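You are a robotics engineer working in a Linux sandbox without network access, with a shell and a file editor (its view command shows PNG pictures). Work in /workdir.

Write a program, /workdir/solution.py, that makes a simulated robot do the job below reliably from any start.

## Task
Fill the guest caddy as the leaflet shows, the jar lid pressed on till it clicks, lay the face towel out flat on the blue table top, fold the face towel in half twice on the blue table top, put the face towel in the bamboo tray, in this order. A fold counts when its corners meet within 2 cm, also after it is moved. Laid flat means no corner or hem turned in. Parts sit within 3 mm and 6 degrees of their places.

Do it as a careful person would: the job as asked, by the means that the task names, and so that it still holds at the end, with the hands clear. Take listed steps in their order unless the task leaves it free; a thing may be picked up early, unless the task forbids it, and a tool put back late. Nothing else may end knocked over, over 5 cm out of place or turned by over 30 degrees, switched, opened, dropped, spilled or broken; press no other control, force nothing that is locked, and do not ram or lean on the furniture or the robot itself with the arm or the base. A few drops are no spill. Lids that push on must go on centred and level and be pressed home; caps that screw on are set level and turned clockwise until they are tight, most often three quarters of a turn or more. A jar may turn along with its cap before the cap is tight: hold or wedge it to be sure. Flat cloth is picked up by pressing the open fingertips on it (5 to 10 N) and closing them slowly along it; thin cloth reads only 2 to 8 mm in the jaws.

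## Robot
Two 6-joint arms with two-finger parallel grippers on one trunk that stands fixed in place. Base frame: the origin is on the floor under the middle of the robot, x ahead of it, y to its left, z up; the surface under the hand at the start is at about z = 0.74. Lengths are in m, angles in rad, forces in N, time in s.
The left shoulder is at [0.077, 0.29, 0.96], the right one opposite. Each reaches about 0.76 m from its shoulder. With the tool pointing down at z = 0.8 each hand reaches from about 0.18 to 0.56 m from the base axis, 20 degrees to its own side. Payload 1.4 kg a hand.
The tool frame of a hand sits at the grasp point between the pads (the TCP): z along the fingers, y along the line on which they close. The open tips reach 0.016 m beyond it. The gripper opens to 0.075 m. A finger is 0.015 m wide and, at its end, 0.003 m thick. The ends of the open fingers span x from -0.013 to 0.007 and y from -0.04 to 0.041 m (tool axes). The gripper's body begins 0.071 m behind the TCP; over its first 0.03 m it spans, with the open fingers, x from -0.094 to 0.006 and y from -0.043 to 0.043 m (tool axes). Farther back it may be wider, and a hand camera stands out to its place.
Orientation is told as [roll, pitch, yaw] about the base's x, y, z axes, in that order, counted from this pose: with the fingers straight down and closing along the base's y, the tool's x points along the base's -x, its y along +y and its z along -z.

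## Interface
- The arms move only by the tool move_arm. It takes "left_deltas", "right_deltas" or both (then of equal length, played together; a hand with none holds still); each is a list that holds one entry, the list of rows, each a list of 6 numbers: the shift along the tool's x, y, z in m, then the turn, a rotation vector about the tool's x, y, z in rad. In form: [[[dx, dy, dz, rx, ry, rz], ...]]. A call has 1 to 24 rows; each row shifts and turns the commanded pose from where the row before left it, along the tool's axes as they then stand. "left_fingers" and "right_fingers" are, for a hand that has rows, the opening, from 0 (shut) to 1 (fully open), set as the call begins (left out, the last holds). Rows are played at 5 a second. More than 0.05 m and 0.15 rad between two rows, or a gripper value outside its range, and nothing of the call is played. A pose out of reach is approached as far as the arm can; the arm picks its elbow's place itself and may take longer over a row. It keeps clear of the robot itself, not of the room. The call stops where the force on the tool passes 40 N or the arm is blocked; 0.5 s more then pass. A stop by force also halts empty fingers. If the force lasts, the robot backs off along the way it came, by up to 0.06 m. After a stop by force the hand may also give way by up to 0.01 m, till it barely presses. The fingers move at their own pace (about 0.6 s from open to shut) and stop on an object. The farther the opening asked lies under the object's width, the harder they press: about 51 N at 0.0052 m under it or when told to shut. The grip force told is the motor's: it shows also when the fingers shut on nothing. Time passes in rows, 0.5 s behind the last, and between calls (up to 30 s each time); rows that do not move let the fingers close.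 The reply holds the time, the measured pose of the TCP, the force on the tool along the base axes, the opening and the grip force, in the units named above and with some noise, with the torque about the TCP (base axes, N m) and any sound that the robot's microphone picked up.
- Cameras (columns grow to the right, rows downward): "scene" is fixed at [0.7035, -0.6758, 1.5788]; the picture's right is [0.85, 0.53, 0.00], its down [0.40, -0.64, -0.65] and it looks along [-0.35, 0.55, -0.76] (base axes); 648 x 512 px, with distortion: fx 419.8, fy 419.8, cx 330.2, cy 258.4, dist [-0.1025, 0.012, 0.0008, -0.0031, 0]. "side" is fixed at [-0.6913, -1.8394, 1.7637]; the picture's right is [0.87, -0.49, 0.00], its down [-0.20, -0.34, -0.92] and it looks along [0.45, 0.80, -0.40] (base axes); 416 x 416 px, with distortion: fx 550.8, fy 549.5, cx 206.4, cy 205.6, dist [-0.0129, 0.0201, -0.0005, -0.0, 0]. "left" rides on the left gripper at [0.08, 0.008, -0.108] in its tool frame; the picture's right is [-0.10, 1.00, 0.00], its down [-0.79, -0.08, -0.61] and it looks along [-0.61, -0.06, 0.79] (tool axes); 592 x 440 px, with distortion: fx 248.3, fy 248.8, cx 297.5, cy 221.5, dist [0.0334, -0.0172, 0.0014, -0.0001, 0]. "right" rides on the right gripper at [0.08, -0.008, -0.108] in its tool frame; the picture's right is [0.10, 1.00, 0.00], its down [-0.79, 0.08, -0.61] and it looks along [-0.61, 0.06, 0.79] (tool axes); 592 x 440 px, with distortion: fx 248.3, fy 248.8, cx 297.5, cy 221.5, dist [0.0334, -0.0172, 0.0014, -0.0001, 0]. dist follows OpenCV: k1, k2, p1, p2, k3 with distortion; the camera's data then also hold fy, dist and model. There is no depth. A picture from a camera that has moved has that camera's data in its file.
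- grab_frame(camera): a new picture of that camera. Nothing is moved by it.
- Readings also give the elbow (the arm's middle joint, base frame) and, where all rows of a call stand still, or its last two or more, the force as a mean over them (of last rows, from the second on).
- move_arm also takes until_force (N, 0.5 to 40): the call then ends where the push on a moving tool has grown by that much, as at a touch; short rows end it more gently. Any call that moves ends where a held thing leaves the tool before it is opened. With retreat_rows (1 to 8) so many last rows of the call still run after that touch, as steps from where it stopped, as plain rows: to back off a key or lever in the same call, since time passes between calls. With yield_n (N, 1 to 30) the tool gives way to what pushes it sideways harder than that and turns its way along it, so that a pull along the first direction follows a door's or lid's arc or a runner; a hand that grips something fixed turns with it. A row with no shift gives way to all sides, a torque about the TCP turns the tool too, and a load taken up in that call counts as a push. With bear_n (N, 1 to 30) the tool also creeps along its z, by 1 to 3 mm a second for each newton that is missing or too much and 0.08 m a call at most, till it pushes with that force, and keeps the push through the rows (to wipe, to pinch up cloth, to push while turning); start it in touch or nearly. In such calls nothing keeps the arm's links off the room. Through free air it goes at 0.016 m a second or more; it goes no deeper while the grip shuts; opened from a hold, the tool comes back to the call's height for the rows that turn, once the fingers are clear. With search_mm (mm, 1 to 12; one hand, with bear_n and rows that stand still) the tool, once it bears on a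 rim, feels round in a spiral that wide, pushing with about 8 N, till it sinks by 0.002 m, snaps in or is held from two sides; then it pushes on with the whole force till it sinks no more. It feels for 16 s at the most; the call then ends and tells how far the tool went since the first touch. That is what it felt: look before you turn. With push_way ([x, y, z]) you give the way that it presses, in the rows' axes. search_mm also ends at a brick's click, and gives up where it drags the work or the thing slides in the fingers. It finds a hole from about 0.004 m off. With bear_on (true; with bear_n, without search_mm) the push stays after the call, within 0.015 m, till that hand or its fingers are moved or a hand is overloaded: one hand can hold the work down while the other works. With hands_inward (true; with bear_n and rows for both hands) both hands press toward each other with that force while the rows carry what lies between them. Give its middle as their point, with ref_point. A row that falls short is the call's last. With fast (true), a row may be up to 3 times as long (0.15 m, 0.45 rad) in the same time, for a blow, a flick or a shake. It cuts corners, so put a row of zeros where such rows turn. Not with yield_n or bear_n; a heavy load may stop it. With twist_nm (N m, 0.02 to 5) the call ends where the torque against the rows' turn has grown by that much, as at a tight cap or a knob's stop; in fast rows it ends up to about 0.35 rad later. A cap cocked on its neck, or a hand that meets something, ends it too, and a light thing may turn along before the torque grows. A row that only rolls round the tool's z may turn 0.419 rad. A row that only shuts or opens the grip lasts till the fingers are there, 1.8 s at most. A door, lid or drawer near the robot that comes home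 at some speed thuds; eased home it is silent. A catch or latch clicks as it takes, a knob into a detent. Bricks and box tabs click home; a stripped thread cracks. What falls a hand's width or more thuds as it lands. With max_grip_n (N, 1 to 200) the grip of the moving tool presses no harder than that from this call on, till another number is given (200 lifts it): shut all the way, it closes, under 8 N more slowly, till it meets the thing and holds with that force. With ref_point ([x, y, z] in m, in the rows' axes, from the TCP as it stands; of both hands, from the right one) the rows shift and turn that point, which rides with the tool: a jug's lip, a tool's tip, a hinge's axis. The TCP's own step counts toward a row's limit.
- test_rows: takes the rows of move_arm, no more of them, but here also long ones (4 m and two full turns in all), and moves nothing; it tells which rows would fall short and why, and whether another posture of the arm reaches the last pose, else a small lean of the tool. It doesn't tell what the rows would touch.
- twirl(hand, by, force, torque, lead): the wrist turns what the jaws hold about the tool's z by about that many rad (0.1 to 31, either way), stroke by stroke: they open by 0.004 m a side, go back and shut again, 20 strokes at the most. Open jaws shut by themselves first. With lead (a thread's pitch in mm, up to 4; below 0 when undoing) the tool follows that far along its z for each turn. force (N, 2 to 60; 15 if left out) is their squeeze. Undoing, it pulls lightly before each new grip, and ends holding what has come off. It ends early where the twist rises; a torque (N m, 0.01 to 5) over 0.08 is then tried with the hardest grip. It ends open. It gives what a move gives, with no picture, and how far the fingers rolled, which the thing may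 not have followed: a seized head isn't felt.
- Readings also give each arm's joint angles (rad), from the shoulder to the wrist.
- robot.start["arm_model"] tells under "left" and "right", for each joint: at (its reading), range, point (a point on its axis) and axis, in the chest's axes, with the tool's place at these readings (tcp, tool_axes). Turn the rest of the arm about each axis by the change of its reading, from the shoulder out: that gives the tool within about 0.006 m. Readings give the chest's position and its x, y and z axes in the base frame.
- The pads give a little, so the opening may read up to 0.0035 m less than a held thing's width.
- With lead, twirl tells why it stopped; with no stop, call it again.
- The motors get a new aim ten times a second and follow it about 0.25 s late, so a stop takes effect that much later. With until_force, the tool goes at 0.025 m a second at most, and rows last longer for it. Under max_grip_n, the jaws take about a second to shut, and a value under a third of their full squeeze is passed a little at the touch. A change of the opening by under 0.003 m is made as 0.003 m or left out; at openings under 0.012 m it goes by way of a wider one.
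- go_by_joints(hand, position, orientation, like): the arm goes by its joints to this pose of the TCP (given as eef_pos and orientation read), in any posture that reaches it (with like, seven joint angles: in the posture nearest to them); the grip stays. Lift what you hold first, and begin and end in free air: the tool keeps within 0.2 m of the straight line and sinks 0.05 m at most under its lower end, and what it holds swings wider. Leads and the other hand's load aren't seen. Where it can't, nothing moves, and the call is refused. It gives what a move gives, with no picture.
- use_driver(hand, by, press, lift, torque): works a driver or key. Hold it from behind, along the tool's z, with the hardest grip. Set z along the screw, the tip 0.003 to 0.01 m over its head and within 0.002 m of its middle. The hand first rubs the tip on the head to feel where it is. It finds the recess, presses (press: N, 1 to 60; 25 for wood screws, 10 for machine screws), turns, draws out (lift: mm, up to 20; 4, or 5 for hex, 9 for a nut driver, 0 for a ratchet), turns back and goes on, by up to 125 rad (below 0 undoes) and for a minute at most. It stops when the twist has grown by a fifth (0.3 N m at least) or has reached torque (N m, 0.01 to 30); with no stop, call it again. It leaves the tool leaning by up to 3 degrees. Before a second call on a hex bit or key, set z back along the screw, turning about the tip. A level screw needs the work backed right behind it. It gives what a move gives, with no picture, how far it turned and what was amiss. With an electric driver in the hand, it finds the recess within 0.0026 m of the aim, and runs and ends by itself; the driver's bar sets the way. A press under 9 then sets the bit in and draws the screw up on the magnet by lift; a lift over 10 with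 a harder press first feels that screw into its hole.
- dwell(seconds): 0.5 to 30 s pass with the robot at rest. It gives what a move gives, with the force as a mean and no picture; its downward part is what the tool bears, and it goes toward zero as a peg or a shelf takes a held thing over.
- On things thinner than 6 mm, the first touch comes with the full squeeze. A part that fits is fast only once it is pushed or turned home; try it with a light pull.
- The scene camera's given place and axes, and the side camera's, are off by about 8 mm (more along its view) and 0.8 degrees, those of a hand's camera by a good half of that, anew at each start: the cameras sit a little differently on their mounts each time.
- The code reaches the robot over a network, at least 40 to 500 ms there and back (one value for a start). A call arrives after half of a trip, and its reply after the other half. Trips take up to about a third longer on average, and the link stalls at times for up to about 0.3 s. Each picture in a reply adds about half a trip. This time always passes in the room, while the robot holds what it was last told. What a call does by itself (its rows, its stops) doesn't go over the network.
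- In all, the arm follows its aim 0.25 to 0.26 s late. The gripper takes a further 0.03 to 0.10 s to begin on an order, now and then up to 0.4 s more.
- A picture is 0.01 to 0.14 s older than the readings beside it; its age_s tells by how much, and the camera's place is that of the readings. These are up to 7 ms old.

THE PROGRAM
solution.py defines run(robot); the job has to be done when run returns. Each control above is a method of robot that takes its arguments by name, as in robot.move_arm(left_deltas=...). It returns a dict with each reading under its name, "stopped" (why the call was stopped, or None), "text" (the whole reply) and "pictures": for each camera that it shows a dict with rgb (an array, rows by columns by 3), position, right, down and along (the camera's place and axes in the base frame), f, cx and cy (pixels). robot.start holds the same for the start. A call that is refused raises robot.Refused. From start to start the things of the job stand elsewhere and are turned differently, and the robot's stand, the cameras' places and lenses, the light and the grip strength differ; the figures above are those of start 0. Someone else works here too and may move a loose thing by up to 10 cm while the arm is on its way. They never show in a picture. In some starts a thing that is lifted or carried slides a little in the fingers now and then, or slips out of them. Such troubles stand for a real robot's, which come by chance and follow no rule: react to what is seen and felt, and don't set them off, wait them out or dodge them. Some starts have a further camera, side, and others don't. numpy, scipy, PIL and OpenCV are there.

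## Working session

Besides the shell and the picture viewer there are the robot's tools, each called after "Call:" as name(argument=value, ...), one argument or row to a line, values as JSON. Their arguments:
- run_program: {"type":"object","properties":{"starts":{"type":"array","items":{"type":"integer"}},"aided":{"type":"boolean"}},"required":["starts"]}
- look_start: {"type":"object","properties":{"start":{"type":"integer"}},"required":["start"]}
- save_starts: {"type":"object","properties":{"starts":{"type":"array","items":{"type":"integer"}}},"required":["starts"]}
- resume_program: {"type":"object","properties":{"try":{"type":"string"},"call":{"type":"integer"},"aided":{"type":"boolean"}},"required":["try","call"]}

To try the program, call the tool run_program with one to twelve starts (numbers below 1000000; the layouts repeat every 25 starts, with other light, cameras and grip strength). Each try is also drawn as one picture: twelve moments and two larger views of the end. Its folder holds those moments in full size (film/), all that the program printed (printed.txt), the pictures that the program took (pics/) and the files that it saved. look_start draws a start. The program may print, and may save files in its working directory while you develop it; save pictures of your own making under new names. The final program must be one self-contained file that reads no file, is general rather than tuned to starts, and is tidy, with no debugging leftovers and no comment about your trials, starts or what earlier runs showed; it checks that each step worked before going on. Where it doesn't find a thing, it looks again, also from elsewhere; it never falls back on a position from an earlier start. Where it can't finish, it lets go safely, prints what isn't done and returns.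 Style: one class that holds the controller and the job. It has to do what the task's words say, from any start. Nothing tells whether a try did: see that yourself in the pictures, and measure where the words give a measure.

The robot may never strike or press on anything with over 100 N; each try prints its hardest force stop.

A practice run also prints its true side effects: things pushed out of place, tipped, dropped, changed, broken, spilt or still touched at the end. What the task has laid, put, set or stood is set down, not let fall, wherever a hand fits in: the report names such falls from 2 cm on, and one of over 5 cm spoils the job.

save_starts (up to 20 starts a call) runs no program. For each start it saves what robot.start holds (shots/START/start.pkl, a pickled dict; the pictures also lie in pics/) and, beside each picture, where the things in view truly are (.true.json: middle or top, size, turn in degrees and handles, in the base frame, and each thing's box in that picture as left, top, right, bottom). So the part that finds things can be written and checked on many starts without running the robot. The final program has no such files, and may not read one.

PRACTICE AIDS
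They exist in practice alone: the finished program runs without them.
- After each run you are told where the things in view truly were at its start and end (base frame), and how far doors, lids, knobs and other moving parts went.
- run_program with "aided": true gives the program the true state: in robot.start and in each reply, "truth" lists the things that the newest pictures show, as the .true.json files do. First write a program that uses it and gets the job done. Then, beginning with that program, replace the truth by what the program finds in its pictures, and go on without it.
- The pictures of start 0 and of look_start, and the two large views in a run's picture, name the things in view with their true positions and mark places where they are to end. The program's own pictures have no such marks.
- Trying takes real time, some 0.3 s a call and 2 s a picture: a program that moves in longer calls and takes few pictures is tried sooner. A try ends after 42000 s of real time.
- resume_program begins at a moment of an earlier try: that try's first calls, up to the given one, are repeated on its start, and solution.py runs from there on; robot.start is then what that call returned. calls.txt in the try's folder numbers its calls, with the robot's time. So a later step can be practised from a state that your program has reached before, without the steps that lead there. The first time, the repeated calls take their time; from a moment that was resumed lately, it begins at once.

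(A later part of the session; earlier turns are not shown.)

View /workdir/view/a.png

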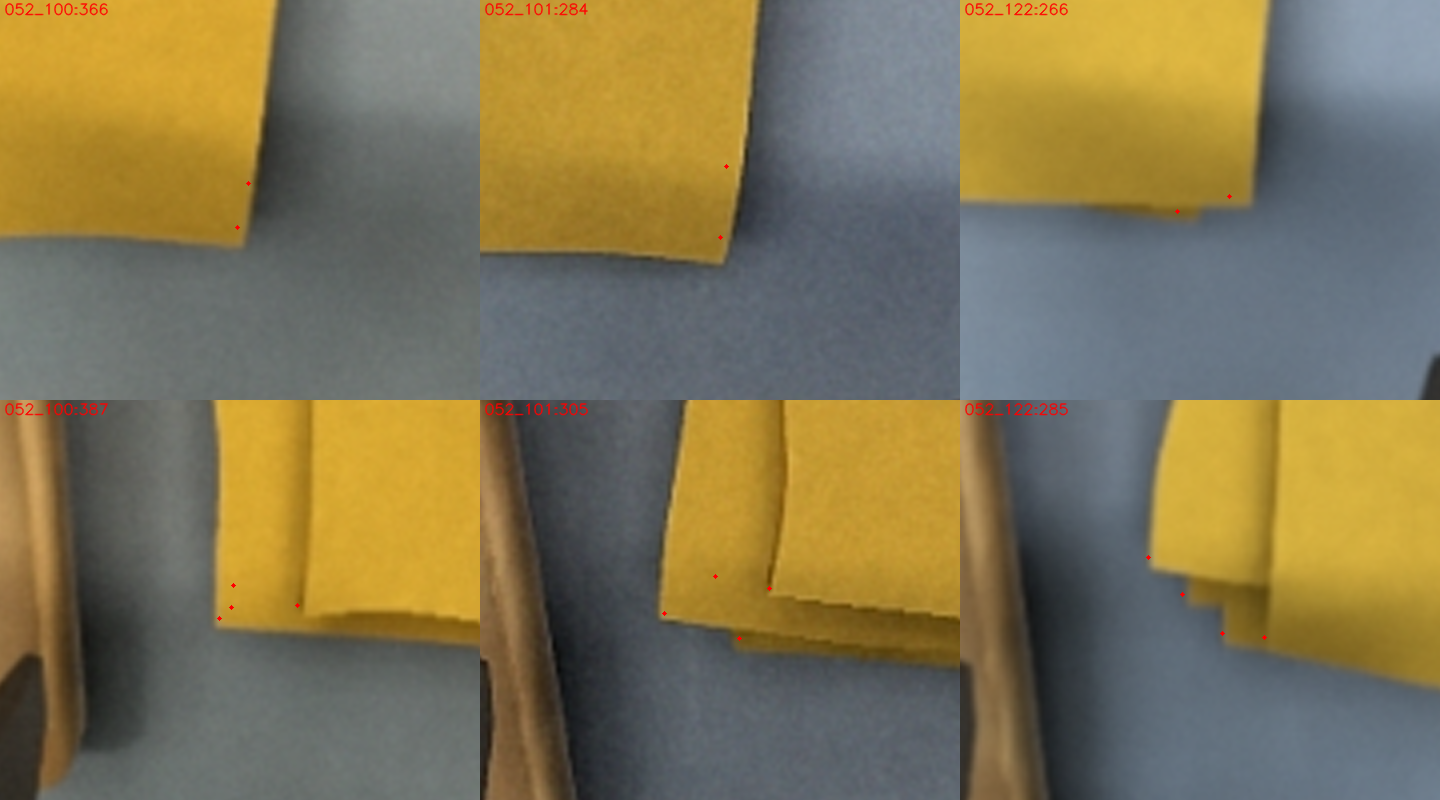

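```bash
cd /workdir/dev; cat > t_side.py <<'E'
from lib import *
for r,k in (('052_start107',170),('052_start108',232)):
    D=run_log(r); S=states(r); k=max(x for x in S if x<=k); J=job_at(D,S,k)
    t=next(towel_truth(c[2]) for c in D['calls'][k::-1] if towel_truth(c[2])); c=np.array(t['own_corners'])[:,:2]
    o=np.argsort(np.arctan2(*(c-c.mean(0))[:,::-1].T)); flat=c[np.roll(o,-np.argmin(c[o]@[1,-1]))]
    print(r,'square',(J.towel_place()*1000).round().tolist(),'flat',(flat*1000).round().tolist(),J.table_front)
    away=unit(flat[2:].sum(0)-flat[:2].sum(0))
    for hand,ends in zip(HANDS,([0,3],[1,2])):
        inward=-SIDE[hand]*turned_left(away); tip=at(flat[ends].mean(0)+.025*inward,CLOTH); row=[]
        for pitch in (-.15,0,.15,.3,.45,.6,.7):
            pose=tip_at(tip,tool_axes(J.facing(hand,tip,heading(inward)),pitch))
            row.append('%.2f:%3.0f%s'%(pitch,1000*min(gaps(hand_points(*raised(pose,h),PINCH),J.solids()).min() for h in (0,.02,.04)),'R' if J.reaches(hand,pose,raised(pose,.04),opening=PINCH) else '-'))
        print('  ',hand,tip.round(3),' '.join(row))
E
python t_side.py; cat t_dry.py | head -50
```

```text
052_start107 square [[277.0, -47.0], [277.0, -342.0], [572.0, -342.0], [572.0, -47.0]] flat [[292.0, -48.0], [258.0, -327.0], [550.0, -366.0], [581.0, -70.0]] 0.20455536840189656
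   left [ 0.43 -0.08  0.74] -0.15: 50- 0.00: 28- 0.15:  6- 0.30: -9R 0.45:-15R 0.60:-15R 0.70:-14R
   right [ 0.41 -0.32  0.74] -0.15: 83R 0.00: 82R 0.15: 77R 0.30: 59R 0.45: 40R 0.60: 19R 0.70:  4R
052_start108 square [[280.0, 2.0], [280.0, -293.0], [575.0, -293.0], [575.0, 2.0]] flat [[290.0, 0.0], [295.0, -288.0], [580.0, -291.0], [583.0, 6.0]] 0.20296328601044394
   left [ 0.44 -0.02  0.74] -0.15: 40- 0.00: 20- 0.15:  2R 0.30: -2R 0.45: -2R 0.60:  1R 0.70: -7R
   right [ 0.44 -0.27  0.74] -0.15: 95R 0.00: 93R 0.15: 77R 0.30: 59R 0.45: 40R 0.60: 19R 0.70:  4R
from t_flip import *
import traceback
def dry(J):
    "perfect kinematic tracking; notes leans and gaps"
    J.reading=dict(J.reading); J.notes=[]; J.gap=1; J.rows_n=0
    def play(aims,fingers=None,**o):
        for i in range(len(next(iter(aims.values())))):
            for h,a in aims.items(): J.aims[h]=np.array(a[i])
            J.gap=min(J.gap,arms_gap(J.arms,J.aims,.03)); J.rows_n+=1
        for h in aims:
            q=J.aims[h]; p,ax=forward(J.arms[h],q)[:2]
            J.reading[h+'_eef_pos']=p; J.reading[h+'_orientation']=Rotation.from_matrix(ax@DOWN).as_euler('xyz')
            full=np.array(J.reading[h+'_joint angles'],float); full[J.arms[h].used]=q; J.reading[h+'_joint angles']=full
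        for h,w in (fingers or {}).items(): J.reading[h+'_opening']=max(w,.004)
    J.play=play; J.look=lambda h:Record(landmarks=['tray','caddy']); J.give=lambda h,q,f:np.zeros(6)
    al=J.aloft
    def aloft(h,tips,atts):
        r=al(h,tips,atts); lean=max(norm(rotvec(a@tool_axes(*t).T)) for (p,a),t in zip(r,atts))
        bad=sum(not J.reaches(h,p,opening=.01) for p in r)
        if lean>.05 or bad: J.notes.append('%s%d:%.1f%s'%(h[0],J.step,lean,'!%d'%bad if bad else ''))
        J.step+=1; return r
    J.aloft=aloft
    lp=J.let_slip
    def ls(o,*a): J.notes.append("[%s]"%" ".join("%.2f"%J.attitude(h)[2] for h in o)); return lp(o,*a)
    J.let_slip=ls
    sp=J.spot
    def spot(h,*a,**k):
        r=sp(h,*a,**k); J.notes.append('%s p%s'%(h[0],r and r.attitude[1])); return r
    J.spot=spot
import lib
LAG[:]=0
square_corner=lambda v,c,z=0:c.xy
GuestCaddyJob.scoop.__globals__['square_corner']=square_corner
if __name__=='__main__':
  for s in [int(a) for a in sys.argv[1:]] or [1,2,3,5,7,12,14,17,18,19,21,22]:
    J=full_job(s); dry(J); sq=J.towel_place(); pts=sq; print(s,'front %.3f'%J.table_front,'near',sq[0],sq[1])
    for f in (J.fold_once,J.fold_again,J.put_in_tray):
        J.notes=[];J.step=0;J.gap=1;J.rows_n=0;t0=time.time()
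        try: pts=f(pts,sq); pts=np.roll(pts,-np.argmin(pts@[1,-1]),0)
        except Trouble as e: J.notes.append('TROUBLE %s'%e)
        print('   ',f.__name__[:9],' '.join(J.notes),'gap %.3f rows %d cpu %.1f'%(J.gap,J.rows_n,time.time()-t0))
        if 'TROUBLE' in ''.join(J.notes): break
        J.park('left','right')
```

```bash
cd /workdir/dev; ./lg.sh 052 '.' 200 117 | grep -v "^ \|grip \|settle" | sed -n '3,60p' | sed -E "s/\('(mug|bottle|jar|lid|soap|caddy|tray)',\[[0-9.,-]+\],[0-9]+\),?//g" | cut -c1-170; ./lg.sh 052 'goes_home.*False|go press 3.*T \[[-0-9., ]+, [0-9]{2}|[4-9]\.[05]\]' 130 | grep -B1 "goes_home\|press 3" | head -30
```

```text
[0 0] VARIANT fold_once {'opening': 0.039,'aside': 0.0}
[12 17] see_part dish 0.84 z0.740
[12 17] see_part soap 0.91 z0.740
[12 17] see_part jar 0.85 z0.740
[12 17] see_part lid 0.84 z0.740
[12 17] see_part bottle 0.70 z0.740
[12 17] see_part mug 0.80 z0.740
[12 17] find ['caddy [-0.0,0.8,0.0] 0.3deg','tray [2.5,-0.6,0.0] 0.2deg','dish [2.4,2.2,0.0] 0.7deg','soap [-0.3,-2.1,0.0] -0.3deg','jar [-1.3,-0.6,0.0]','lid [-1.2,-1.5,
[13 24] plan_hold dish 0 {'yaw': -1.053,'pitch': 0.0,'put_yaw': 0.005,'put_pitch': 0.0,'value': 0.013}
[15 29] fit_part dish [1.5,1.1,0.0] 0.5deg share 0.87 n 126 []
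[17 31] fit_part dish [1.2,-1.1,0.0] -0.1deg share 0.76 n 109 []
[20 40] STOP stopped in row 13 (left hand): the held thing left the tool; the commanded pose is now the measured one
[20 40] move carry [[399,24,782],[399,24,811],[426,209,811]]
[21 40] TROUBLE in see_held the dish is not where it was in the fingers
[22 40] SCENE [('dish',[429.0,203.0,768.0],18),
[34 61] see_part dish 0.74 z0.748
[34 61] find ['caddy [-1.1,1.1,0.0] 0.4deg','tray [2.7,-0.5,0.0] 0.3deg','soap [-0.3,-2.1,0.0] -0.3deg','jar [-1.3,-0.6,0.0]','lid [-1.2,-1.5,0.0]','bottle [1.3,-1.7,0.0]
[34 61] plan_hold dish 0 {'yaw': 0.049,'pitch': 0.0,'put_yaw': 0.007,'put_pitch': 0.0,'value': 0.014}
[36 65] fit_part dish [1.6,3.6,0.0] 1.8deg share 0.42 n 44 ['caddy']
[36 65] see_part dish 0.60 z0.748
[36 65] fit_part dish [1.5,2.9,0.0] -0.4deg share 0.42 n 45 ['caddy']
[38 68] fit_part dish [1.5,2.9,0.0] -0.4deg share 0.39 n 41 ['caddy']
[38 68] see_part dish 0.58 z0.762
[38 68] TROUBLE in pick the dish is not between the fingers
[39 68] SCENE [('dish',[429.0,203.0,768.0],18),
[40 71] plan_hold dish 0 {'yaw': -0.083,'pitch': 0.0,'put_yaw': 0.006,'put_pitch': 0.0,'value': 0.014}
[42 72] fit_part dish [-9.0,3.0,14.0] -5.8deg share 0.58 n 83 ['caddy']
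[42 72] see_part dish 0.58 z0.748
[42 72] fit_part dish [0.4,3.4,0.0] -0.7deg share 0.31 n 31 ['caddy']
[42 72] plan_hold dish 0 {'yaw': 0.006,'pitch': 0.0,'put_yaw': 0.006,'put_pitch': 0.0,'value': 0.014}
[44 74] fit_part dish [0.4,3.4,0.0] -0.7deg share 0.47 n 50 ['caddy']
[44 74] see_part dish 0.59 z0.748
[44 74] fit_part dish [1.7,3.9,0.0] -0.1deg share 0.47 n 50 ['caddy']
[46 76] fit_part dish [1.7,3.9,0.0] -0.1deg share 0.39 n 41 ['caddy']
[46 76] see_part dish 0.59 z0.762
[46 76] TROUBLE in pick the dish is not between the fingers
[47 76] SCENE [('dish',[429.0,203.0,768.0],18),
[48 79] plan_hold dish 0 {'yaw': -0.0,'pitch': 0.0,'put_yaw': 0.008,'put_pitch': 0.0,'value': 0.014}
[50 81] fit_part dish [-7.0,4.2,14.0] -1.0deg share 0.46 n 66 ['caddy']
[50 81] see_part dish 0.57 z0.748
[50 81] fit_part dish [0.3,2.1,0.0] -0.6deg share 0.35 n 35 ['caddy']
[50 81] plan_hold dish 0 {'yaw': 0.006,'pitch': 0.0,'put_yaw': 0.008,'put_pitch': 0.0,'value': 0.014}
[52 83] fit_part dish [0.3,2.1,0.0] -0.6deg share 0.34 n 36 ['caddy']
[52 83] see_part dish NOT FOUND
[60 98] see_part dish 0.75 z0.748
[60 98] find ['caddy [-0.9,1.3,0.0] 0.4deg','tray [2.7,-0.4,0.0] 0.3deg','soap [-0.3,-2.1,0.0] -0.3deg','jar [-1.3,-0.6,0.0]','lid [-1.2,-1.5,0.0]','bottle [1.3,-1.7,0.0]
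[60 98] plan_hold dish 0 {'yaw': 0.049,'pitch': 0.0,'put_yaw': 0.008,'put_pitch': 0.0,'value': 0.014}
[62 102] fit_part dish [3.3,3.8,0.0] 1.8deg share 0.45 n 47 ['caddy']
[62 102] see_part dish 0.61 z0.748
[62 102] fit_part dish [0.6,3.1,0.0] -0.3deg share 0.42 n 45 ['caddy']
[65 106] fit_part dish [0.6,1.6,0.0] -2.7deg share 0.46 n 48 ['caddy']
[66 108] TROUBLE in pick missed the dish
[67 108] SCENE [('dish',[429.0,205.0,768.0],17),
[79 129] see_part dish 0.77 z0.748
[79 129] find ['caddy [-1.3,1.4,0.0] 0.4deg','tray [2.7,-0.4,0.0] 0.3deg','soap [-0.3,-2.1,0.0] -0.3deg','jar [-1.3,-0.6,0.0]','lid [-1.2,-1.5,0.0]','bottle [1.3,-1.7,0.0
[79 129] plan_hold dish 0 {'yaw': 0.007,'pitch': 0.0,'put_yaw': 0.007,'put_pitch': 0.0,'value': 0.014}
[81 134] fit_part dish [1.4,3.4,0.0] 0.4deg share 0.43 n 46 ['caddy']
[81 134] see_part dish 0.61 z0.748
[27 42] settle tries 3 err [0.4,0.2,0.0] from [-0.8,-0.7,-1.5] T [-1.0,0.5,17.0] yaw 0 tilt 1
[28 44] go press 3.0 err [-0.4,-1.3,0.3] F [ 4.7 -0.7  6.5] T [-1.0,0.5,0.0] yaw 0 tilt 1
--
[30 50] settle tries 0 err [0.5,0.4,0.2] from [0.5,0.4,0.2] T [0.0,0.5,18.0] yaw 0 tilt 1
[31 52] go press 3.0 err [1.4,-0.7,10.4] F [0.6 0.8 8.9] T [2.0,1.5,10.0] yaw 0 tilt 3
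--
[29 52] settle tries 5 err [0.3,-0.6,-0.3] from [-0.7,-0.6,-1.4] T [0.0,-0.5,17.0] yaw 0 tilt 1
[30 54] go press 3.0 err [1.5,0.5,10.2] F [-0.6  0.1  8. ] T [2.0,-0.5,9.0] yaw 0 tilt 4
--
[28 44] settle tries 2 err [-0.4,0.7,-1.1] from [-1.2,1.3,-1.9] T [-1.0,1.5,15.0] yaw 0 tilt 1
[29 46] go press 3.0 err [1.0,-1.1,8.0] F [-3.7 -0.1  8.2] T [2.0,0.5,6.0] yaw 0 tilt 6
--
[97 152] see_held dish *0.51/50 [-14,0,0] 0.57/56 [-29,0,-1] ['caddy'] E [0.6,1.1,20.9] T [-1.0,0.5,15.0] yaw 0 tilt 12
[100 158] go press 3.0 err [0.7,0.2,8.3] F [0.2 0.1 8.5] T [0.0,-0.5,4.0] yaw -1 tilt 11
--
[101 184] settle tries 2 err [0.1,-0.6,-0.9] from [-0.6,-0.8,-1.3] T [1.0,0.5,15.0] yaw 79 tilt 0
[102 186] go press 3.0 err [2.5,0.4,12.4] F [ 1.1  0.2 10.3] T [3.0,0.5,13.0] yaw 79 tilt 1
```

```bash
cd /workdir; ls; ls dev src; wc -l src/*; cat dev/build.sh
```

```text
__pycache__
dev
pics
runs
shots
solution.py
src
start0
view
dev:
base.py
build.sh
cam.py
colstat.py
drops.py
e1.py
e2.py
e3.py
ed.py
errm.py
f1p.py
f2.py
firsts.py
fits.pkl
folds.py
harness.py
hp.py
lays.py
ld.py
lg.sh
lib.py
mk_held.py
mk_tab.py
montage.py
pics.py
rs.py
see.sh
seq.sh
sights.py
sim.py
smoke.py
snaps.sh
spy.py
src_050
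src_old_api
stack.py
t_a.py
t_arms.py
t_cl.py
t_cl2.py
t_cor.py
t_dry.py
t_err.py
t_f1.py
t_f2.py
t_fall.py
t_filt.py
t_fing.py
t_flip.py
t_fric.py
t_hang.py
t_heap.py
t_held.py
t_held2.py
t_held3.py
t_held4.py
t_hv.py
t_kp.py
t_lag.py
t_lag2.py
t_lag3.py
t_lay.py
t_lays.py
t_leaf.py
t_low.py
t_miss.py
t_near.py
t_ov.py
t_own.py
t_pe.py
t_pin.py
t_plan.py
t_plan2.py
t_plan3.py
t_press.py
t_put.py
t_raw.py
t_res.py
t_right.py
t_room.py
t_sc.py
t_scoop.py
t_seat.py
t_self.py
t_self2.py
t_self3.py
t_sh2.py
t_sh3.py
t_shape.py
t_side.py
t_slip.py
t_stack.py
t_top.py
t_tp.py
t_tr.py
t_tr2.py
t_tw.py
t_two.py
tt.py
v0.py
x1.py
x10.py
x11.py
x12.py
x13.py
x14.py
x2.py
x20.py
x21.py
x22.py
x3.py
x4.py
x5.py
x6.py
x7.py
x8.py
x9.py
xc.py
xr.py
xt.py
xw.py

src:
00_head.py
10_geom.py
20_shapes.py
30_vision.py
35_cloth.py
37_body.py
50_core.py
55_move.py
57_plan.py
60_find.py
65_parts.py
70_towel.py
90_job.py
    27 src/00_head.py
   139 src/10_geom.py
   111 src/20_shapes.py
   318 src/30_vision.py
   200 src/35_cloth.py
   123 src/37_body.py
   217 src/50_core.py
   130 src/55_move.py
   138 src/57_plan.py
   128 src/60_find.py
   323 src/65_parts.py
   485 src/70_towel.py
    30 src/90_job.py
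  2369 total
#!/bin/bash
# usage: build.sh [experiment files...]; with none: the clean solution
cd /workdir
if [ $# -eq 0 ]; then cat src/*.py > solution.py; else cat src/*.py dev/harness.py "$@" > solution.py; fi
python -m py_compile solution.py && wc -l solution.py
```

```bash
cd /workdir; cat src/70_towel.py
```

```text
    # ------------------------------------------------------------------------ handling cloth

    def see_towel(self, points, z=CLOTH):
        """The towel's whole outline, from as many places as that takes; it is expected at points."""
        views, cloth = [], None
        for hand in ("right", "left") * 3:
            wider = points + 0.02 * unit(points - points.mean(0))
            self.park(OTHER[hand])
            self.travel({hand: self.vantage(hand, np.insert(wider, 2, TABLE, 1))}, OPENING)
            views.append(self.look(hand))
            cloth = cloth_outline(views, z)
            if cloth is None:
                points = self.towel_place() + [0.03, 0.15 * (len(views) % 3 - 1)]
            elif cloth.seen.mean() < 0.985:
                beyond = cloth.points[~cloth.seen][::5]
                points = np.vstack([beyond + 0.02 * unit(beyond - cloth.middle), cloth.points[::60]])
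            elif len(views) < 2 and all(neat_corners(cloth, n) is None for n in range(3)):
                points = cloth.points[::20]
            else:
                break
        if cloth is None:
            raise Trouble("cannot find the towel")
        low, high = cloth.points.min(0), cloth.points.max(0)
        self.heap = solid(at((low + high) / 2, TABLE), np.eye(3), (*(high - low) / 2, 0.04))
        return cloth

    def towel_place(self):
        """Corners of the freest square for the flat towel: near left, near right, far right and
        far left."""
        solids, best = self.solids(), (-np.inf, None)
        columns = [Record(**{**vars(box), "half": box.half + 0.1 * UP}) for box in solids]
        square = TOWEL / 2 * np.array([[-1, 1], [-1, -1], [1, -1], [1, 1]])
        sheet = block(square[1:3, 0] + [0.0, DRAG / 2], square[2:, 1], (0.0, 0.0), 0.02)
        shoulders = np.array([self.arms[hand].points[0, :2] for hand in HANDS + HANDS[::-1]])
        edge = self.table_front or self.things["tray"].p[0] - SHAPES["tray"].size[0]
        front = max(edge + 0.01, STAND.half[0] + 0.03)
        wanted = [0.025 if box is self.leaflet else 0.02 + 1.3 * box.half[2] for box in solids]
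        for x, y, yaw in product(front + np.arange(0.15, 0.24, 0.005), np.arange(-0.3, 0.15, 0.007),
                                 (0.0, -0.1, 0.1, -0.2)):
            corners = square @ yawed(yaw)[:2, :2].T + [x, y]
            far = norm(corners - shoulders).max()
            near = corners[:, 0].min()
            value = min(near - front, 0.022) + 0.15 * min(near, 0.28) - 0.4 * max(far - 0.62, 0.0) \
                - 0.01 * far - 0.04 * abs(yaw)
            if value > best[0]:
                room = gaps(sheet @ yawed(yaw).T + [x, y, CLOTH], columns)
                value -= (0.4 * np.maximum(wanted - room, 0) + 2 * np.maximum(0.008 - room, 0)).sum()
                best = max(best, (value, corners), key=lambda option: option[0])
        return best[1]

    def tip(self, hand):
        p, axes = self.pose(hand)
        return p + axes @ TIP

    def attitude(self, hand):
        """Yaw, pitch and roll of a hand."""
        p, axes = self.pose(hand)
        yaw, roll, back = Rotation.from_matrix(axes @ DOWN).as_euler("ZXY")
        return np.array([self.facing(hand, p, yaw), -back, roll])

    def facing(self, hand, p, yaw):
        """The same yaw, counted within half a turn of the arm's bearing."""
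        return self.bearing(hand, p) + wrap(yaw - self.bearing(hand, p))

    def spot(self, hand, corners, tip, yaw, roll=0.0, opening=PINCH, pitches=PITCHES, but=()):
        """The fingers' ends at a place by some corners, the hand as upright as can be; or None."""
        yaw = self.facing(hand, tip, yaw)
        for pitch in sorted(pitches, key=abs):
            if self.room(hand, tip_at(tip, tool_axes(yaw, pitch, roll)), opening, 0.04,
                         self.solids(*but)) > 0.006:
                return Record(corners=[Record(**vars(corner)) for corner in corners], tip=tip,
                              attitude=np.array([yaw, pitch, roll]),
                              cost=abs(pitch) + 0.1 * abs(yaw - self.bearing(hand, tip)))
        return None

    def aloft(self, hand, tips, attitudes):
        """Poses with the fingers' ends at the tips, leaning where the arm needs it."""
        def pose(i, lean):
            across = turned_left(unit(tips[i][:2] - self.arms[hand].points[0, :2]))
            return tip_at(tips[i], rot(-lean * at(across, 0.0)) @ tool_axes(*attitudes[i]))

        def least_lean(i):
            leans = sorted(np.arange(-0.6, 1.5, 0.1), key=abs)
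            for solids in (self.solids("tray"), []):
                for lean in leans:
                    if self.room(hand, pose(i, lean), 0.01, 0.0, solids) > 0.005:
                        return lean
            return 0.0

        leans = np.array([least_lean(i) for i in range(len(tips))])
        slope = 0.1 * np.abs(np.arange(len(tips))[:, None] - np.arange(len(tips)))
        leans = np.maximum((leans - slope).max(1), 0.0) + np.minimum((leans + slope).min(1), 0.0)
        return [pose(i, lean) for i, lean in enumerate(leans)]

    def carry(self, lines, attitudes, step, **options):
        """Takes the fingers' ends along lines of as many points, in step with each other, while
        each hand turns evenly to an attitude."""
        lines = {hand: np.array([self.tip(hand), *line]) for hand, line in lines.items()}
        turns = {hand: (self.attitude(hand), attitudes[hand]) for hand in lines}
        run = np.cumsum([0.0, *np.max([norm(np.diff(line, axis=0)) for line in lines.values()], 0)])
        count = max(run[-1] / step, *(norm(last - first) / 0.12 for first, last in turns.values()))
        shares = np.linspace(0.0, 1.0, int(count) + 2)[1:]
        stop = self.move({hand: self.aloft(
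            hand, np.column_stack([np.interp(shares * run[-1], run, values) for values in line.T]),
            turns[hand][0] + np.outer(shares, turns[hand][1] - turns[hand][0]))
            for hand, line in lines.items()}, step=0.07, **options)
        if stop:
            raise Trouble(stop)

    def sight(self, spots, finder, opening=PINCH):
        """Looks at the spots' corners from just above, and moves the spots along with them."""
        for _ in range(2):
            self.travel({hand: self.aloft(
                hand, [at(np.mean([c.xy + INSET * c.inward for c in spot.corners], 0), CLOTH + 0.055)],
                [spot.attitude * [1, 1, 0]])[0] for hand, spot in spots.items()}, opening)
            moved = 0.0
            for hand, spot in spots.items():
                view = self.look(hand)
                for corner in spot.corners:
                    shift = finder(view, corner) - corner.xy
                    corner.xy, moved = corner.xy + shift, max(moved, norm(shift))
                    spot.tip = spot.tip + at(shift / len(spot.corners), 0.0)
            if moved < 0.015:
                break

    def press_on(self, poses, opening, force, over):
        """Sets open fingers down at poses, from a well found place so high over them."""
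        self.move({hand: [raised(pose, 0.04), raised(pose, over)] for hand, pose in poses.items()},
                  step=0.02, fingers=dict.fromkeys(poses, opening))
        for hand, pose in poses.items():
            self.settle(hand, raised(pose, over), 0.0015, 2)
        stop = self.move({hand: [pose] for hand, pose in poses.items()}, step=0.008, press=force,
                         rest=1)
        if stop:
            raise Trouble(stop)

    def holds_cloth(self, hand, layers=1):
        return SQUEEZED[layers] < self.reading[hand + "_opening"] < 0.02

    def pinch(self, spots, finder=near_corner, tries=3, opening=PINCH):
        """Presses the open fingers on the cloth and shuts them; after a miss, farther in."""
        for _ in range(tries):
            self.sight(spots, finder, opening)
            poses = {hand: pose_of(spot) for hand, spot in spots.items()}
            self.press_on(poses, opening, 6.0, 0.03)
            self.grip(dict.fromkeys(spots, 0.0), max_grip_n=50.0)
            self.move({hand: [raised(pose, 0.015)] for hand, pose in poses.items()}, step=0.01)
            spots = {hand: spot for hand, spot in spots.items() if not self.holds_cloth(hand)}
            if not spots:
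                return
            self.withdraw(spots)
            for spot in spots.values():
                spot.tip = spot.tip + at(0.006 * np.mean([c.inward for c in spot.corners], 0), 0.0)
        raise Trouble("missed the towel")

    def scoop(self, spot, inward, layers, opening, depth):
        """The right hand takes all layers at an edge: the hand leans, and its lower finger slides
        along the table and so deep under the edge as the fingers shut.  Gives the way from the
        spot's corner to the fingers."""
        hand, thickness = "right", LAYER * layers
        self.sight({hand: spot}, partial(square_corner, z=TABLE + thickness / 2 + 0.002), OPENING)
        p, axes = pose_of(spot)
        upper = np.sign(spot.attitude[2]) * axes[:, 1]
        self.press_on({hand: (p + at(-0.007 * inward, 0.0) + opening / 2 * upper, axes)},
                      opening, 7.0, thickness + 0.004)
        shut = p + at(depth * inward, 0.8 * thickness - 0.002) + 0.002 * upper
        q = reach(self.true_arm(hand), shut, axes)[0]
        way = q + self.give(hand, q, -7.0 * UP) - self.aims[hand]
        stop = self.play({hand: self.aims[hand] + np.outer(np.linspace(0.2, 1.0, 5), way)},
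                         {hand: 0.0}, max_grip_n=50.0)
        if stop or not self.holds_cloth(hand, layers):
            self.let_slip({hand: -depth * inward}, 0.8 * opening)
            raise Trouble(stop or "missed a layer of the towel")
        return self.tip(hand)[:2] - spot.corners[0].xy

    def edge_spot(self, corner, inward, along, far, roll, opening):
        """Where the right hand begins to scoop an edge, so far along it from a corner."""
        spot = self.spot("right", [Record(xy=corner, inward=unit(inward + along))],
                         at(corner + far * along, TABLE), heading(np.sign(roll) * inward) - np.pi / 2,
                         roll, opening, but=["tray"])
        if spot is None:
            raise Trouble("no way to take the towel's edge")
        self.park("left")
        return spot

    def let_slip(self, outwards, opening=0.03):
        """Opens the fingers a little and draws them off the cloth, so far outwards and then up."""
        self.grip(dict.fromkeys(outwards, opening), rows=2)
        self.carry({hand: [self.tip(hand) + at(share * way, rise)
                           for share, rise in ((0.45, 0.003), (1.0, 0.015), (1.3, 0.06))]
                    for hand, way in outwards.items()},
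                   {hand: self.attitude(hand) for hand in outwards}, 0.009)

    def withdraw(self, hands):
        """Opens the fingers and lifts the hands clear of the cloth."""
        self.grip(dict.fromkeys(hands, PINCH), rows=2)
        self.move({hand: [self.lifted(hand, self.pose(hand), 0.84)] for hand in hands}, step=0.02)

    def put_cloth_down(self, square, ends=HANDS):
        """Draws out over the square what still hangs from the hands, and lets go of it; ends
        tells which hand goes to the near left corner and which to the near right."""
        hanging = [hand for hand in HANDS if self.holds_cloth(hand) and self.tip(hand)[2] > TABLE + 0.04]
        lines, ahead = {}, unit(square[3] - square[0])
        for hand, corner in zip(ends, corners_of(square)):
            # Cloth that hangs from one corner is drawn on the slant, which squares one of its hems.
            way, most = (ahead, 0.24) if len(hanging) > 1 else (1.13 * corner.inward - 0.2 * ahead, 0.34)
            xy, z = corner.xy + 0.04 * corner.inward, self.tip(hand)[2]
            far = next((far for far in np.arange(min(z - TABLE, most), 0.0, -0.02)
                        if norm(xy + far * way - self.arms[hand].points[0, :2]) < 0.68), 0.0)
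            lines[hand] = [at(xy + far * way, z), at(xy, TABLE + 0.02)]
        with suppress(Trouble):
            if hanging:
                self.carry({hand: lines[hand] for hand in hanging},
                           {hand: self.attitude(hand) * [1, 0, 0] for hand in hanging}, 0.02)
        with suppress(Trouble):
            self.withdraw(HANDS)

    # ------------------------------------------------------------------------ spreading the towel

    def take_spot(self, hand, corner, twist, inset=INSET, but=()):
        return self.spot(hand, [corner], at(corner.xy + inset * corner.inward, CLOTH),
                         heading(corner.inward) + SIDE[hand] * twist, but=but)

    def put_spot(self, hand, corner, twist):
        """Where a hand that took a corner with this twist has it just above its place."""
        yaw = heading(corner.inward) + SIDE[hand] * twist
        shutting = yawed(yaw)[:2, 1]
        across = np.sign(shutting @ corner.inward) * shutting
        tip = at(corner.xy + (INSET + 0.003) * corner.inward + BITE * across, TABLE + 0.015)
        spot = self.spot(hand, [corner], tip, yaw, opening=0.025)
        return spot and Record(**vars(spot), outward=-0.018 * across)

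    def pair(self, options):
        """The cheapest of each hand's options that keep the arms apart on their way; or None."""
        shares = np.linspace(0.0, 1.0, 4)
        for plan in sorted((dict(zip(options, choice)) for choice in product(*options.values())),
                           key=plan_cost):
            takes, puts = ([getattr(plan[hand], end) for hand in HANDS] for end in ("take", "put"))
            lines = swung([spot.tip for spot in takes], [spot.tip for spot in puts], shares)
            if all(self.apart({hand: tip_at(at(line[i], CLOTH), tool_axes(
                    *take.attitude + share * (put.attitude - take.attitude)))
                    for hand, line, take, put in zip(HANDS, lines, takes, puts)}, PINCH) > 0.02
                   for i, share in enumerate(shares)):
                return plan
        return None

    def plan_lay(self, hem, square):
        """How the hands take a hem and lay it along the near side of the square; or None.  With
        its ends the other way round, the towel is turned over."""
        plans = []
        for over in (0, 1):
            options = {hand: [] for hand in HANDS}
            for hand, end, goal in zip(HANDS, np.roll(hem.ends, over), corners_of(square)):
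                for twist, cost in TWISTS.items():
                    take = self.take_spot(hand, end, twist + over * np.pi / 2)
                    put = take and self.put_spot(hand, goal, twist)
                    if put:
                        cost *= max(1.0, end.turn / 1.6)
                        options[hand].append(Record(take=take, put=put,
                                                    cost=cost + take.cost + put.cost + 0.3 * over))
            plans.append(self.pair(options))
        return min(filter(None, plans), key=plan_cost, default=None)

    def best_lay(self, cloth, square):
        """The plan for the surest hem that needs little turning and was not tried in vain; or None."""
        best = (6.0, None)
        for hem in hems(cloth)[:8]:
            a, b = (end.xy for end in hem.ends)
            again = sum(norm((a + b) / 2 - middle) < 0.04 for middle in self.hems_tried)
            doubt = hem.doubt + again * (0.3 if cloth.area > 0.9 * TOWEL ** 2 else 1.2) \
                + 0.4 * abs(wrap(heading(b - a) - heading(square[1] - square[0])))
            plan = doubt < best[0] - 0.3 and self.plan_lay(hem, square)
            if plan and doubt + 0.4 * plan_cost(plan) < best[0]:
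                best = doubt + 0.4 * plan_cost(plan), plan
        return best[1]

    def lay(self, plan, square):
        """Lifts the towel by a hem till it hangs, and draws it out on the table towards the robot."""
        takes, puts = ({hand: getattr(plan[hand], end) for hand in HANDS} for end in ("take", "put"))
        ahead = unit(square[3] - square[0])
        lengths = {hand: (square[3] - puts[hand].tip[:2]) @ ahead for hand in HANDS}

        def over(hand, far, height):
            return at(puts[hand].tip[:2] + far * ahead, TABLE + height)

        beyond = next((far for far in np.arange(DRAG + 0.025, 0.02, -0.01) if all(
            norm((over(hand, lengths[hand] + far, 0.0) - self.arms[hand].points[0])[:2]) < 0.695
            for hand in HANDS)), 0.02)
        self.pinch(takes)
        lines = swung([self.tip(hand) for hand in HANDS], [over(hand, 0.12, 0.0) for hand in HANDS],
                      (0.0, 0.3, 0.65, 1.0))
        tops = {hand: np.array([(self.bearing(hand, over(hand, 0.3, 0.0)) + 2 * put.attitude[0]) / 3,
                                0.0, 0.0]) for hand, put in puts.items()}
        self.carry({hand: [*map(at, line, TABLE + np.array([0.06, 0.11, 0.15, 0.19])),
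                           over(hand, 0.2, 0.33), over(hand, lengths[hand] + beyond, 0.31)]
                    for hand, line in zip(HANDS, lines)}, tops, 0.025, rest=6)
        self.carry({hand: [over(hand, *station) for station in (
            (length + beyond, length + 0.025), (length + beyond - 0.005, length + 0.01),
            (length + beyond - 0.105, length - 0.035), (0.05, 0.04), (0.02, 0.02), (0.0, 0.015))]
            for hand, length in lengths.items()}, {hand: puts[hand].attitude for hand in HANDS}, 0.02)
        self.let_slip({hand: put.outward for hand, put in puts.items()})

    def tug(self, corners, square, height, end=None):
        """Lifts the towel so high by the first of the corners that a hand can take, and draws it
        to an end of the square's near side, by default that hand's own."""
        for corner in corners:
            hands = sorted(HANDS, key=lambda hand: norm(self.arms[hand].points[0, :2] - corner.xy))
            for hand, twist in product(hands, TWISTS):
                take = self.take_spot(hand, corner, twist, INSET + 0.004, ["tray"])
                if take:
                    self.park(OTHER[hand])
                    self.pinch({hand: take})
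                    xy, middle = self.tip(hand)[:2], square.mean(0)
                    yaw = self.bearing(hand, middle) if height > 0.1 else take.attitude[0]
                    self.carry({hand: [at(xy + share * height * (middle - xy), TABLE + rise * height)
                                       for share, rise in ((0.8, 0.4), (2.0, 1.0))]},
                               {hand: np.array([yaw, 0.0, 0.0])}, 0.025)
                    return self.put_cloth_down(square, HANDS[::1 if end in (None, hand) else -1])
        raise Trouble("no way to take the towel")

    def spread_out(self, cloth, square):
        """One step towards a flat towel: lays it out by a hem, draws in a hem that is too far off,
        or shakes other corners out."""
        plan = self.best_lay(cloth, square)
        if plan:
            self.hems_tried.append(np.mean([plan[hand].take.corners[0].xy for hand in HANDS], 0))
            self.lay(plan, square)
            self.hems_tried.append(square[:2].mean(0))
            return
        self.hems_tried, self.tugs = [], self.tugs + 1
        near = [hem for hem in hems(cloth)[:2] if hem.doubt < 2.5
                and unit(hem.ends[1].xy - hem.ends[0].xy) @ unit(square[1] - square[0]) > 0.5]
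        if near and self.tugs % 3:
            hand, corner = max(zip(HANDS, near[0].ends),
                               key=lambda end: norm(self.arms[end[0]].points[0, :2] - end[1].xy))
            self.tug([corner], square, 0.05, hand)
        else:
            corners = sorted(cloth_corners(cloth), key=lambda corner: corner.doubt)
            corners += [Record(xy=xy, inward=unit(cloth.middle - xy)) for xy in cloth.points[::120]]
            self.tug(np.roll(corners, -(self.tugs // 2 % 4)), square, 0.36)

    # ------------------------------------------------------------------------ folding the towel

    def crease_place(self, square):
        """The middle of the first crease and the way from there to the hems: close to the tray,
        and turned where the right hand needs that to get round the left end."""
        rim = self.things["tray"].p[1] + SHAPES["tray"].size[1]
        ahead = yawed(np.clip(2.5 * (rim + 0.34), 0.0, 0.3))[:2, 0]
        corner = [max(square[:2, 0].min(), STAND.half[0] + 0.15) + TOWEL * ahead[1],
                  max(rim + 0.035 - 0.075 * ahead[1], -0.36)]
        return corner + TOWEL / 2 * turned_left(ahead), ahead

    def fold_once(self, flat, square, opening=0.036, aside=0.015):
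        """Both hands lift the towel by the middles of its sides and lay it down doubled, its
        crease towards the robot.  Gives the corners where it is to be expected."""
        corners, spots = corners_of(flat), {}
        away = unit(flat[2:].sum(0) - flat[:2].sum(0))
        for hand, ends in zip(HANDS, ([0, 3], [1, 2])):
            inward = -SIDE[hand] * turned_left(away)
            spots[hand] = self.spot(hand, [corners[i] for i in ends],
                                    at(flat[ends].mean(0) + 0.025 * inward, CLOTH), heading(inward),
                                    pitches=(0.3, 0.45, 0.6, 0.7))
        if not all(spots.values()):
            raise Trouble("no way to take the towel's sides")
        self.pinch(spots, square_corner, 1, opening)
        self.check_ridge(spots, away)
        span = norm(self.tip("left") - self.tip("right"))
        crease, ahead = self.crease_place(square)
        left = turned_left(ahead)

        def along(*stations):
            return {hand: [at(crease + (SIDE[hand] * span / 2 + share * aside) * left + far * ahead,
                              TABLE + height) for far, share, height in stations] for hand in HANDS}

        def leaning(roll):
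            return {hand: np.array([heading(ahead) - SIDE[hand] * np.pi / 2, spot.attitude[1],
                                    SIDE[hand] * roll]) for hand, spot in spots.items()}

        lines = swung([self.tip(hand) for hand in HANDS],
                      [line[0] for line in along((0.18, 1.0, 0.0)).values()], (0.0, 0.0, 0.3, 0.65, 1.0))
        self.carry({hand: [*map(at, line, TABLE + np.array([0.06, 0.15, 0.165, 0.165, 0.165]))]
                    for hand, line in zip(HANDS, lines)}, leaning(0.2), 0.015, rest=6)
        self.carry(along((0.17, 1.0, 0.138), (0.118, 1.0, 0.1)), leaning(0.55), 0.012)
        self.carry(along((0.058, 1.0, 0.045), (0.03, 0.7, 0.024), (0.005, 0.0, 0.016)), leaning(0.7), 0.012)
        self.let_slip({hand: -0.025 * ahead + SIDE[hand] * 0.012 * left for hand in HANDS})
        return crease + TOWEL / 2 * np.array([left, -left, ahead - left, ahead + left])

    def check_ridge(self, spots, away):
        """Sees that each hand has drawn in one even ridge, and no pleat beside it."""
        for hand, spot in spots.items():
            view = self.look(hand)
            near, far = (square_corner(view, Record(xy=corner.xy + drawn * away, inward=corner.inward))
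                         for corner, drawn in zip(spot.corners, (0.02, -0.02)))
            drawn = (spot.corners[1].xy - spot.corners[0].xy - far + near) @ away
            self.ridge(hand, drawn)

    def ridge(self, hand, drawn):
        if not 0.025 < drawn < 0.052 or self.reading[hand + "_opening"] > 0.0065:
            raise Trouble("the towel is pleated between the fingers")

    def fold_again(self, half, square, opening=0.036, roll=0.33, depth=0.03, far=0.06, inside=0.009,
                   height=0.095, put_roll=0.85, low=0.02):
        """The right hand turns the left half of the doubled towel over onto the right half."""
        hand, left = "right", unit(half[[0, 3]].sum(0) - half[1:3].sum(0))
        ahead = -turned_left(left)
        spot = self.edge_spot(half[3], -left, -ahead, far, -roll, opening)
        beside = (self.scoop(spot, -left, 2, opening, depth) @ ahead - 0.004) * ahead
        goal, start = Record(xy=half[2], inward=unit(left - ahead)), self.tip(hand)

        def arc(shares):
            end = at(goal.xy + beside + inside * left, TABLE + low)
            return [start + share * (end - start) + height * np.sin(np.pi * share) * UP
                    for share in shares]

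        def leaning(roll):
            return {hand: np.array([*spot.attitude[:2], roll])}

        put_roll = next((roll for roll in np.arange(put_roll, 0.35, -0.1) if self.room(
            hand, tip_at(arc([1.0])[0], tool_axes(*leaning(roll)[hand])), 0.024, 0.0,
            self.solids()) > 0.003), 0.35)
        self.carry({hand: arc(np.linspace(0.05, 0.5, 10))}, leaning(0.25), 0.015)
        goal.xy = square_corner(self.look(hand), goal, CLOTH + 0.003)
        self.carry({hand: arc(np.linspace(0.55, 1.0, 10))}, leaning(put_roll), 0.012)
        self.let_slip({hand: -0.028 * left}, 0.024)
        return goal.xy + TOWEL / 2 * np.array([left - ahead, -ahead, 0 * ahead, left])

    def put_in_tray(self, quarter, square, far=0.055, put_roll=0.5, opening=0.052, roll=0.45, depth=0.026):
        """Lifts the folded towel by its open side and draws it out in the tray."""
        hand, left = "right", unit(quarter[[0, 3]].sum(0) - quarter[1:3].sum(0))
        self.travel({hand: self.lifted(hand, (self.things["tray"].p + [-0.07, 0.0, 0.22],
                                              tool_axes(0.0, 0.1)), 0.0)}, OPENING)
        if "tray" not in self.look(hand).landmarks:
            del self.things["tray"]
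            self.find(["tray"], [hand])
        spot = self.edge_spot(quarter[2], left, turned_left(left), far, roll, opening)
        beside = self.scoop(spot, left, 4, opening, depth) @ turned_left(left)
        tip, tray = self.tip(hand), self.things["tray"]
        self.carry({hand: [tip + at(far * left, height) for far, height in
                           ((0.02, 0.06), (0.07, 0.14), (0.09, 0.18))]},
                   {hand: spot.attitude * [1, 1, 0.5]}, 0.015)
        ahead = yawed(wrap(heading(tray.axes[:, 0]), np.pi / 2))[:2, 0]
        start = tray.p[:2] - (norm(quarter[2] - quarter[1]) / 2 - beside) * turned_left(ahead)

        def lead(stations, roll, step, **options):
            self.carry({hand: [at(start + far * ahead, TABLE + height) for far, height in stations]},
                       {hand: np.array([heading(ahead) - np.pi / 2, spot.attitude[1], roll])}, step,
                       **options)

        lead([(0.085, 0.19)], 0.3, 0.02, rest=3)
        lead([(0.085, 0.16), (0.055, 0.115), (-0.005, 0.06), (-0.035, 0.035), (-0.052, 0.027)],
             put_roll, 0.012)
        self.let_slip({hand: -0.024 * ahead})
        return tray.p[:2] + ring(0.1, 0.1, 0.0, 0.0, 4)[:, :2]

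    def in_tray(self, cloth):
        tray = self.things["tray"]
        return np.abs((cloth.points - tray.p[:2]) @ tray.axes[:2, :2]).max() < 0.108

    def do_towel(self):
        """Goes on from the farthest state that the towel shows, of those that it was brought to."""
        steps = (self.fold_once, self.fold_again, self.put_in_tray)
        square = self.towel_place()
        points, brought, spoilt = square + [0.04, 0.0], 0, 0
        for _ in range(30):
            try:
                cloth = self.see_towel(points, CLOTH + (0.0, 0.003, 0.008, 0.012)[brought])
                points, slack = cloth.points[::20], 0.004 * spoilt
                if brought == 3 and self.in_tray(cloth):
                    if spoilt > 3 or neat_corners(cloth, 2, slack + 0.008) is not None:
                        return
                for folds in range(min(brought, 2), -1, -1):
                    corners = neat_corners(cloth, folds, slack * bool(folds))
                    if corners is not None and not self.in_tray(cloth):
                        brought, self.hems_tried = folds + 1, []
                        points = steps[folds](corners, square)
                        break
                else:
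                    spoilt, brought, square = spoilt + bool(brought), 0, self.towel_place()
                    points = square
                    self.spread_out(cloth, square)
            except Trouble as trouble:
                print("Towel:", trouble)
                self.put_cloth_down(square)
        raise Trouble("the towel is not folded and in the tray")
```

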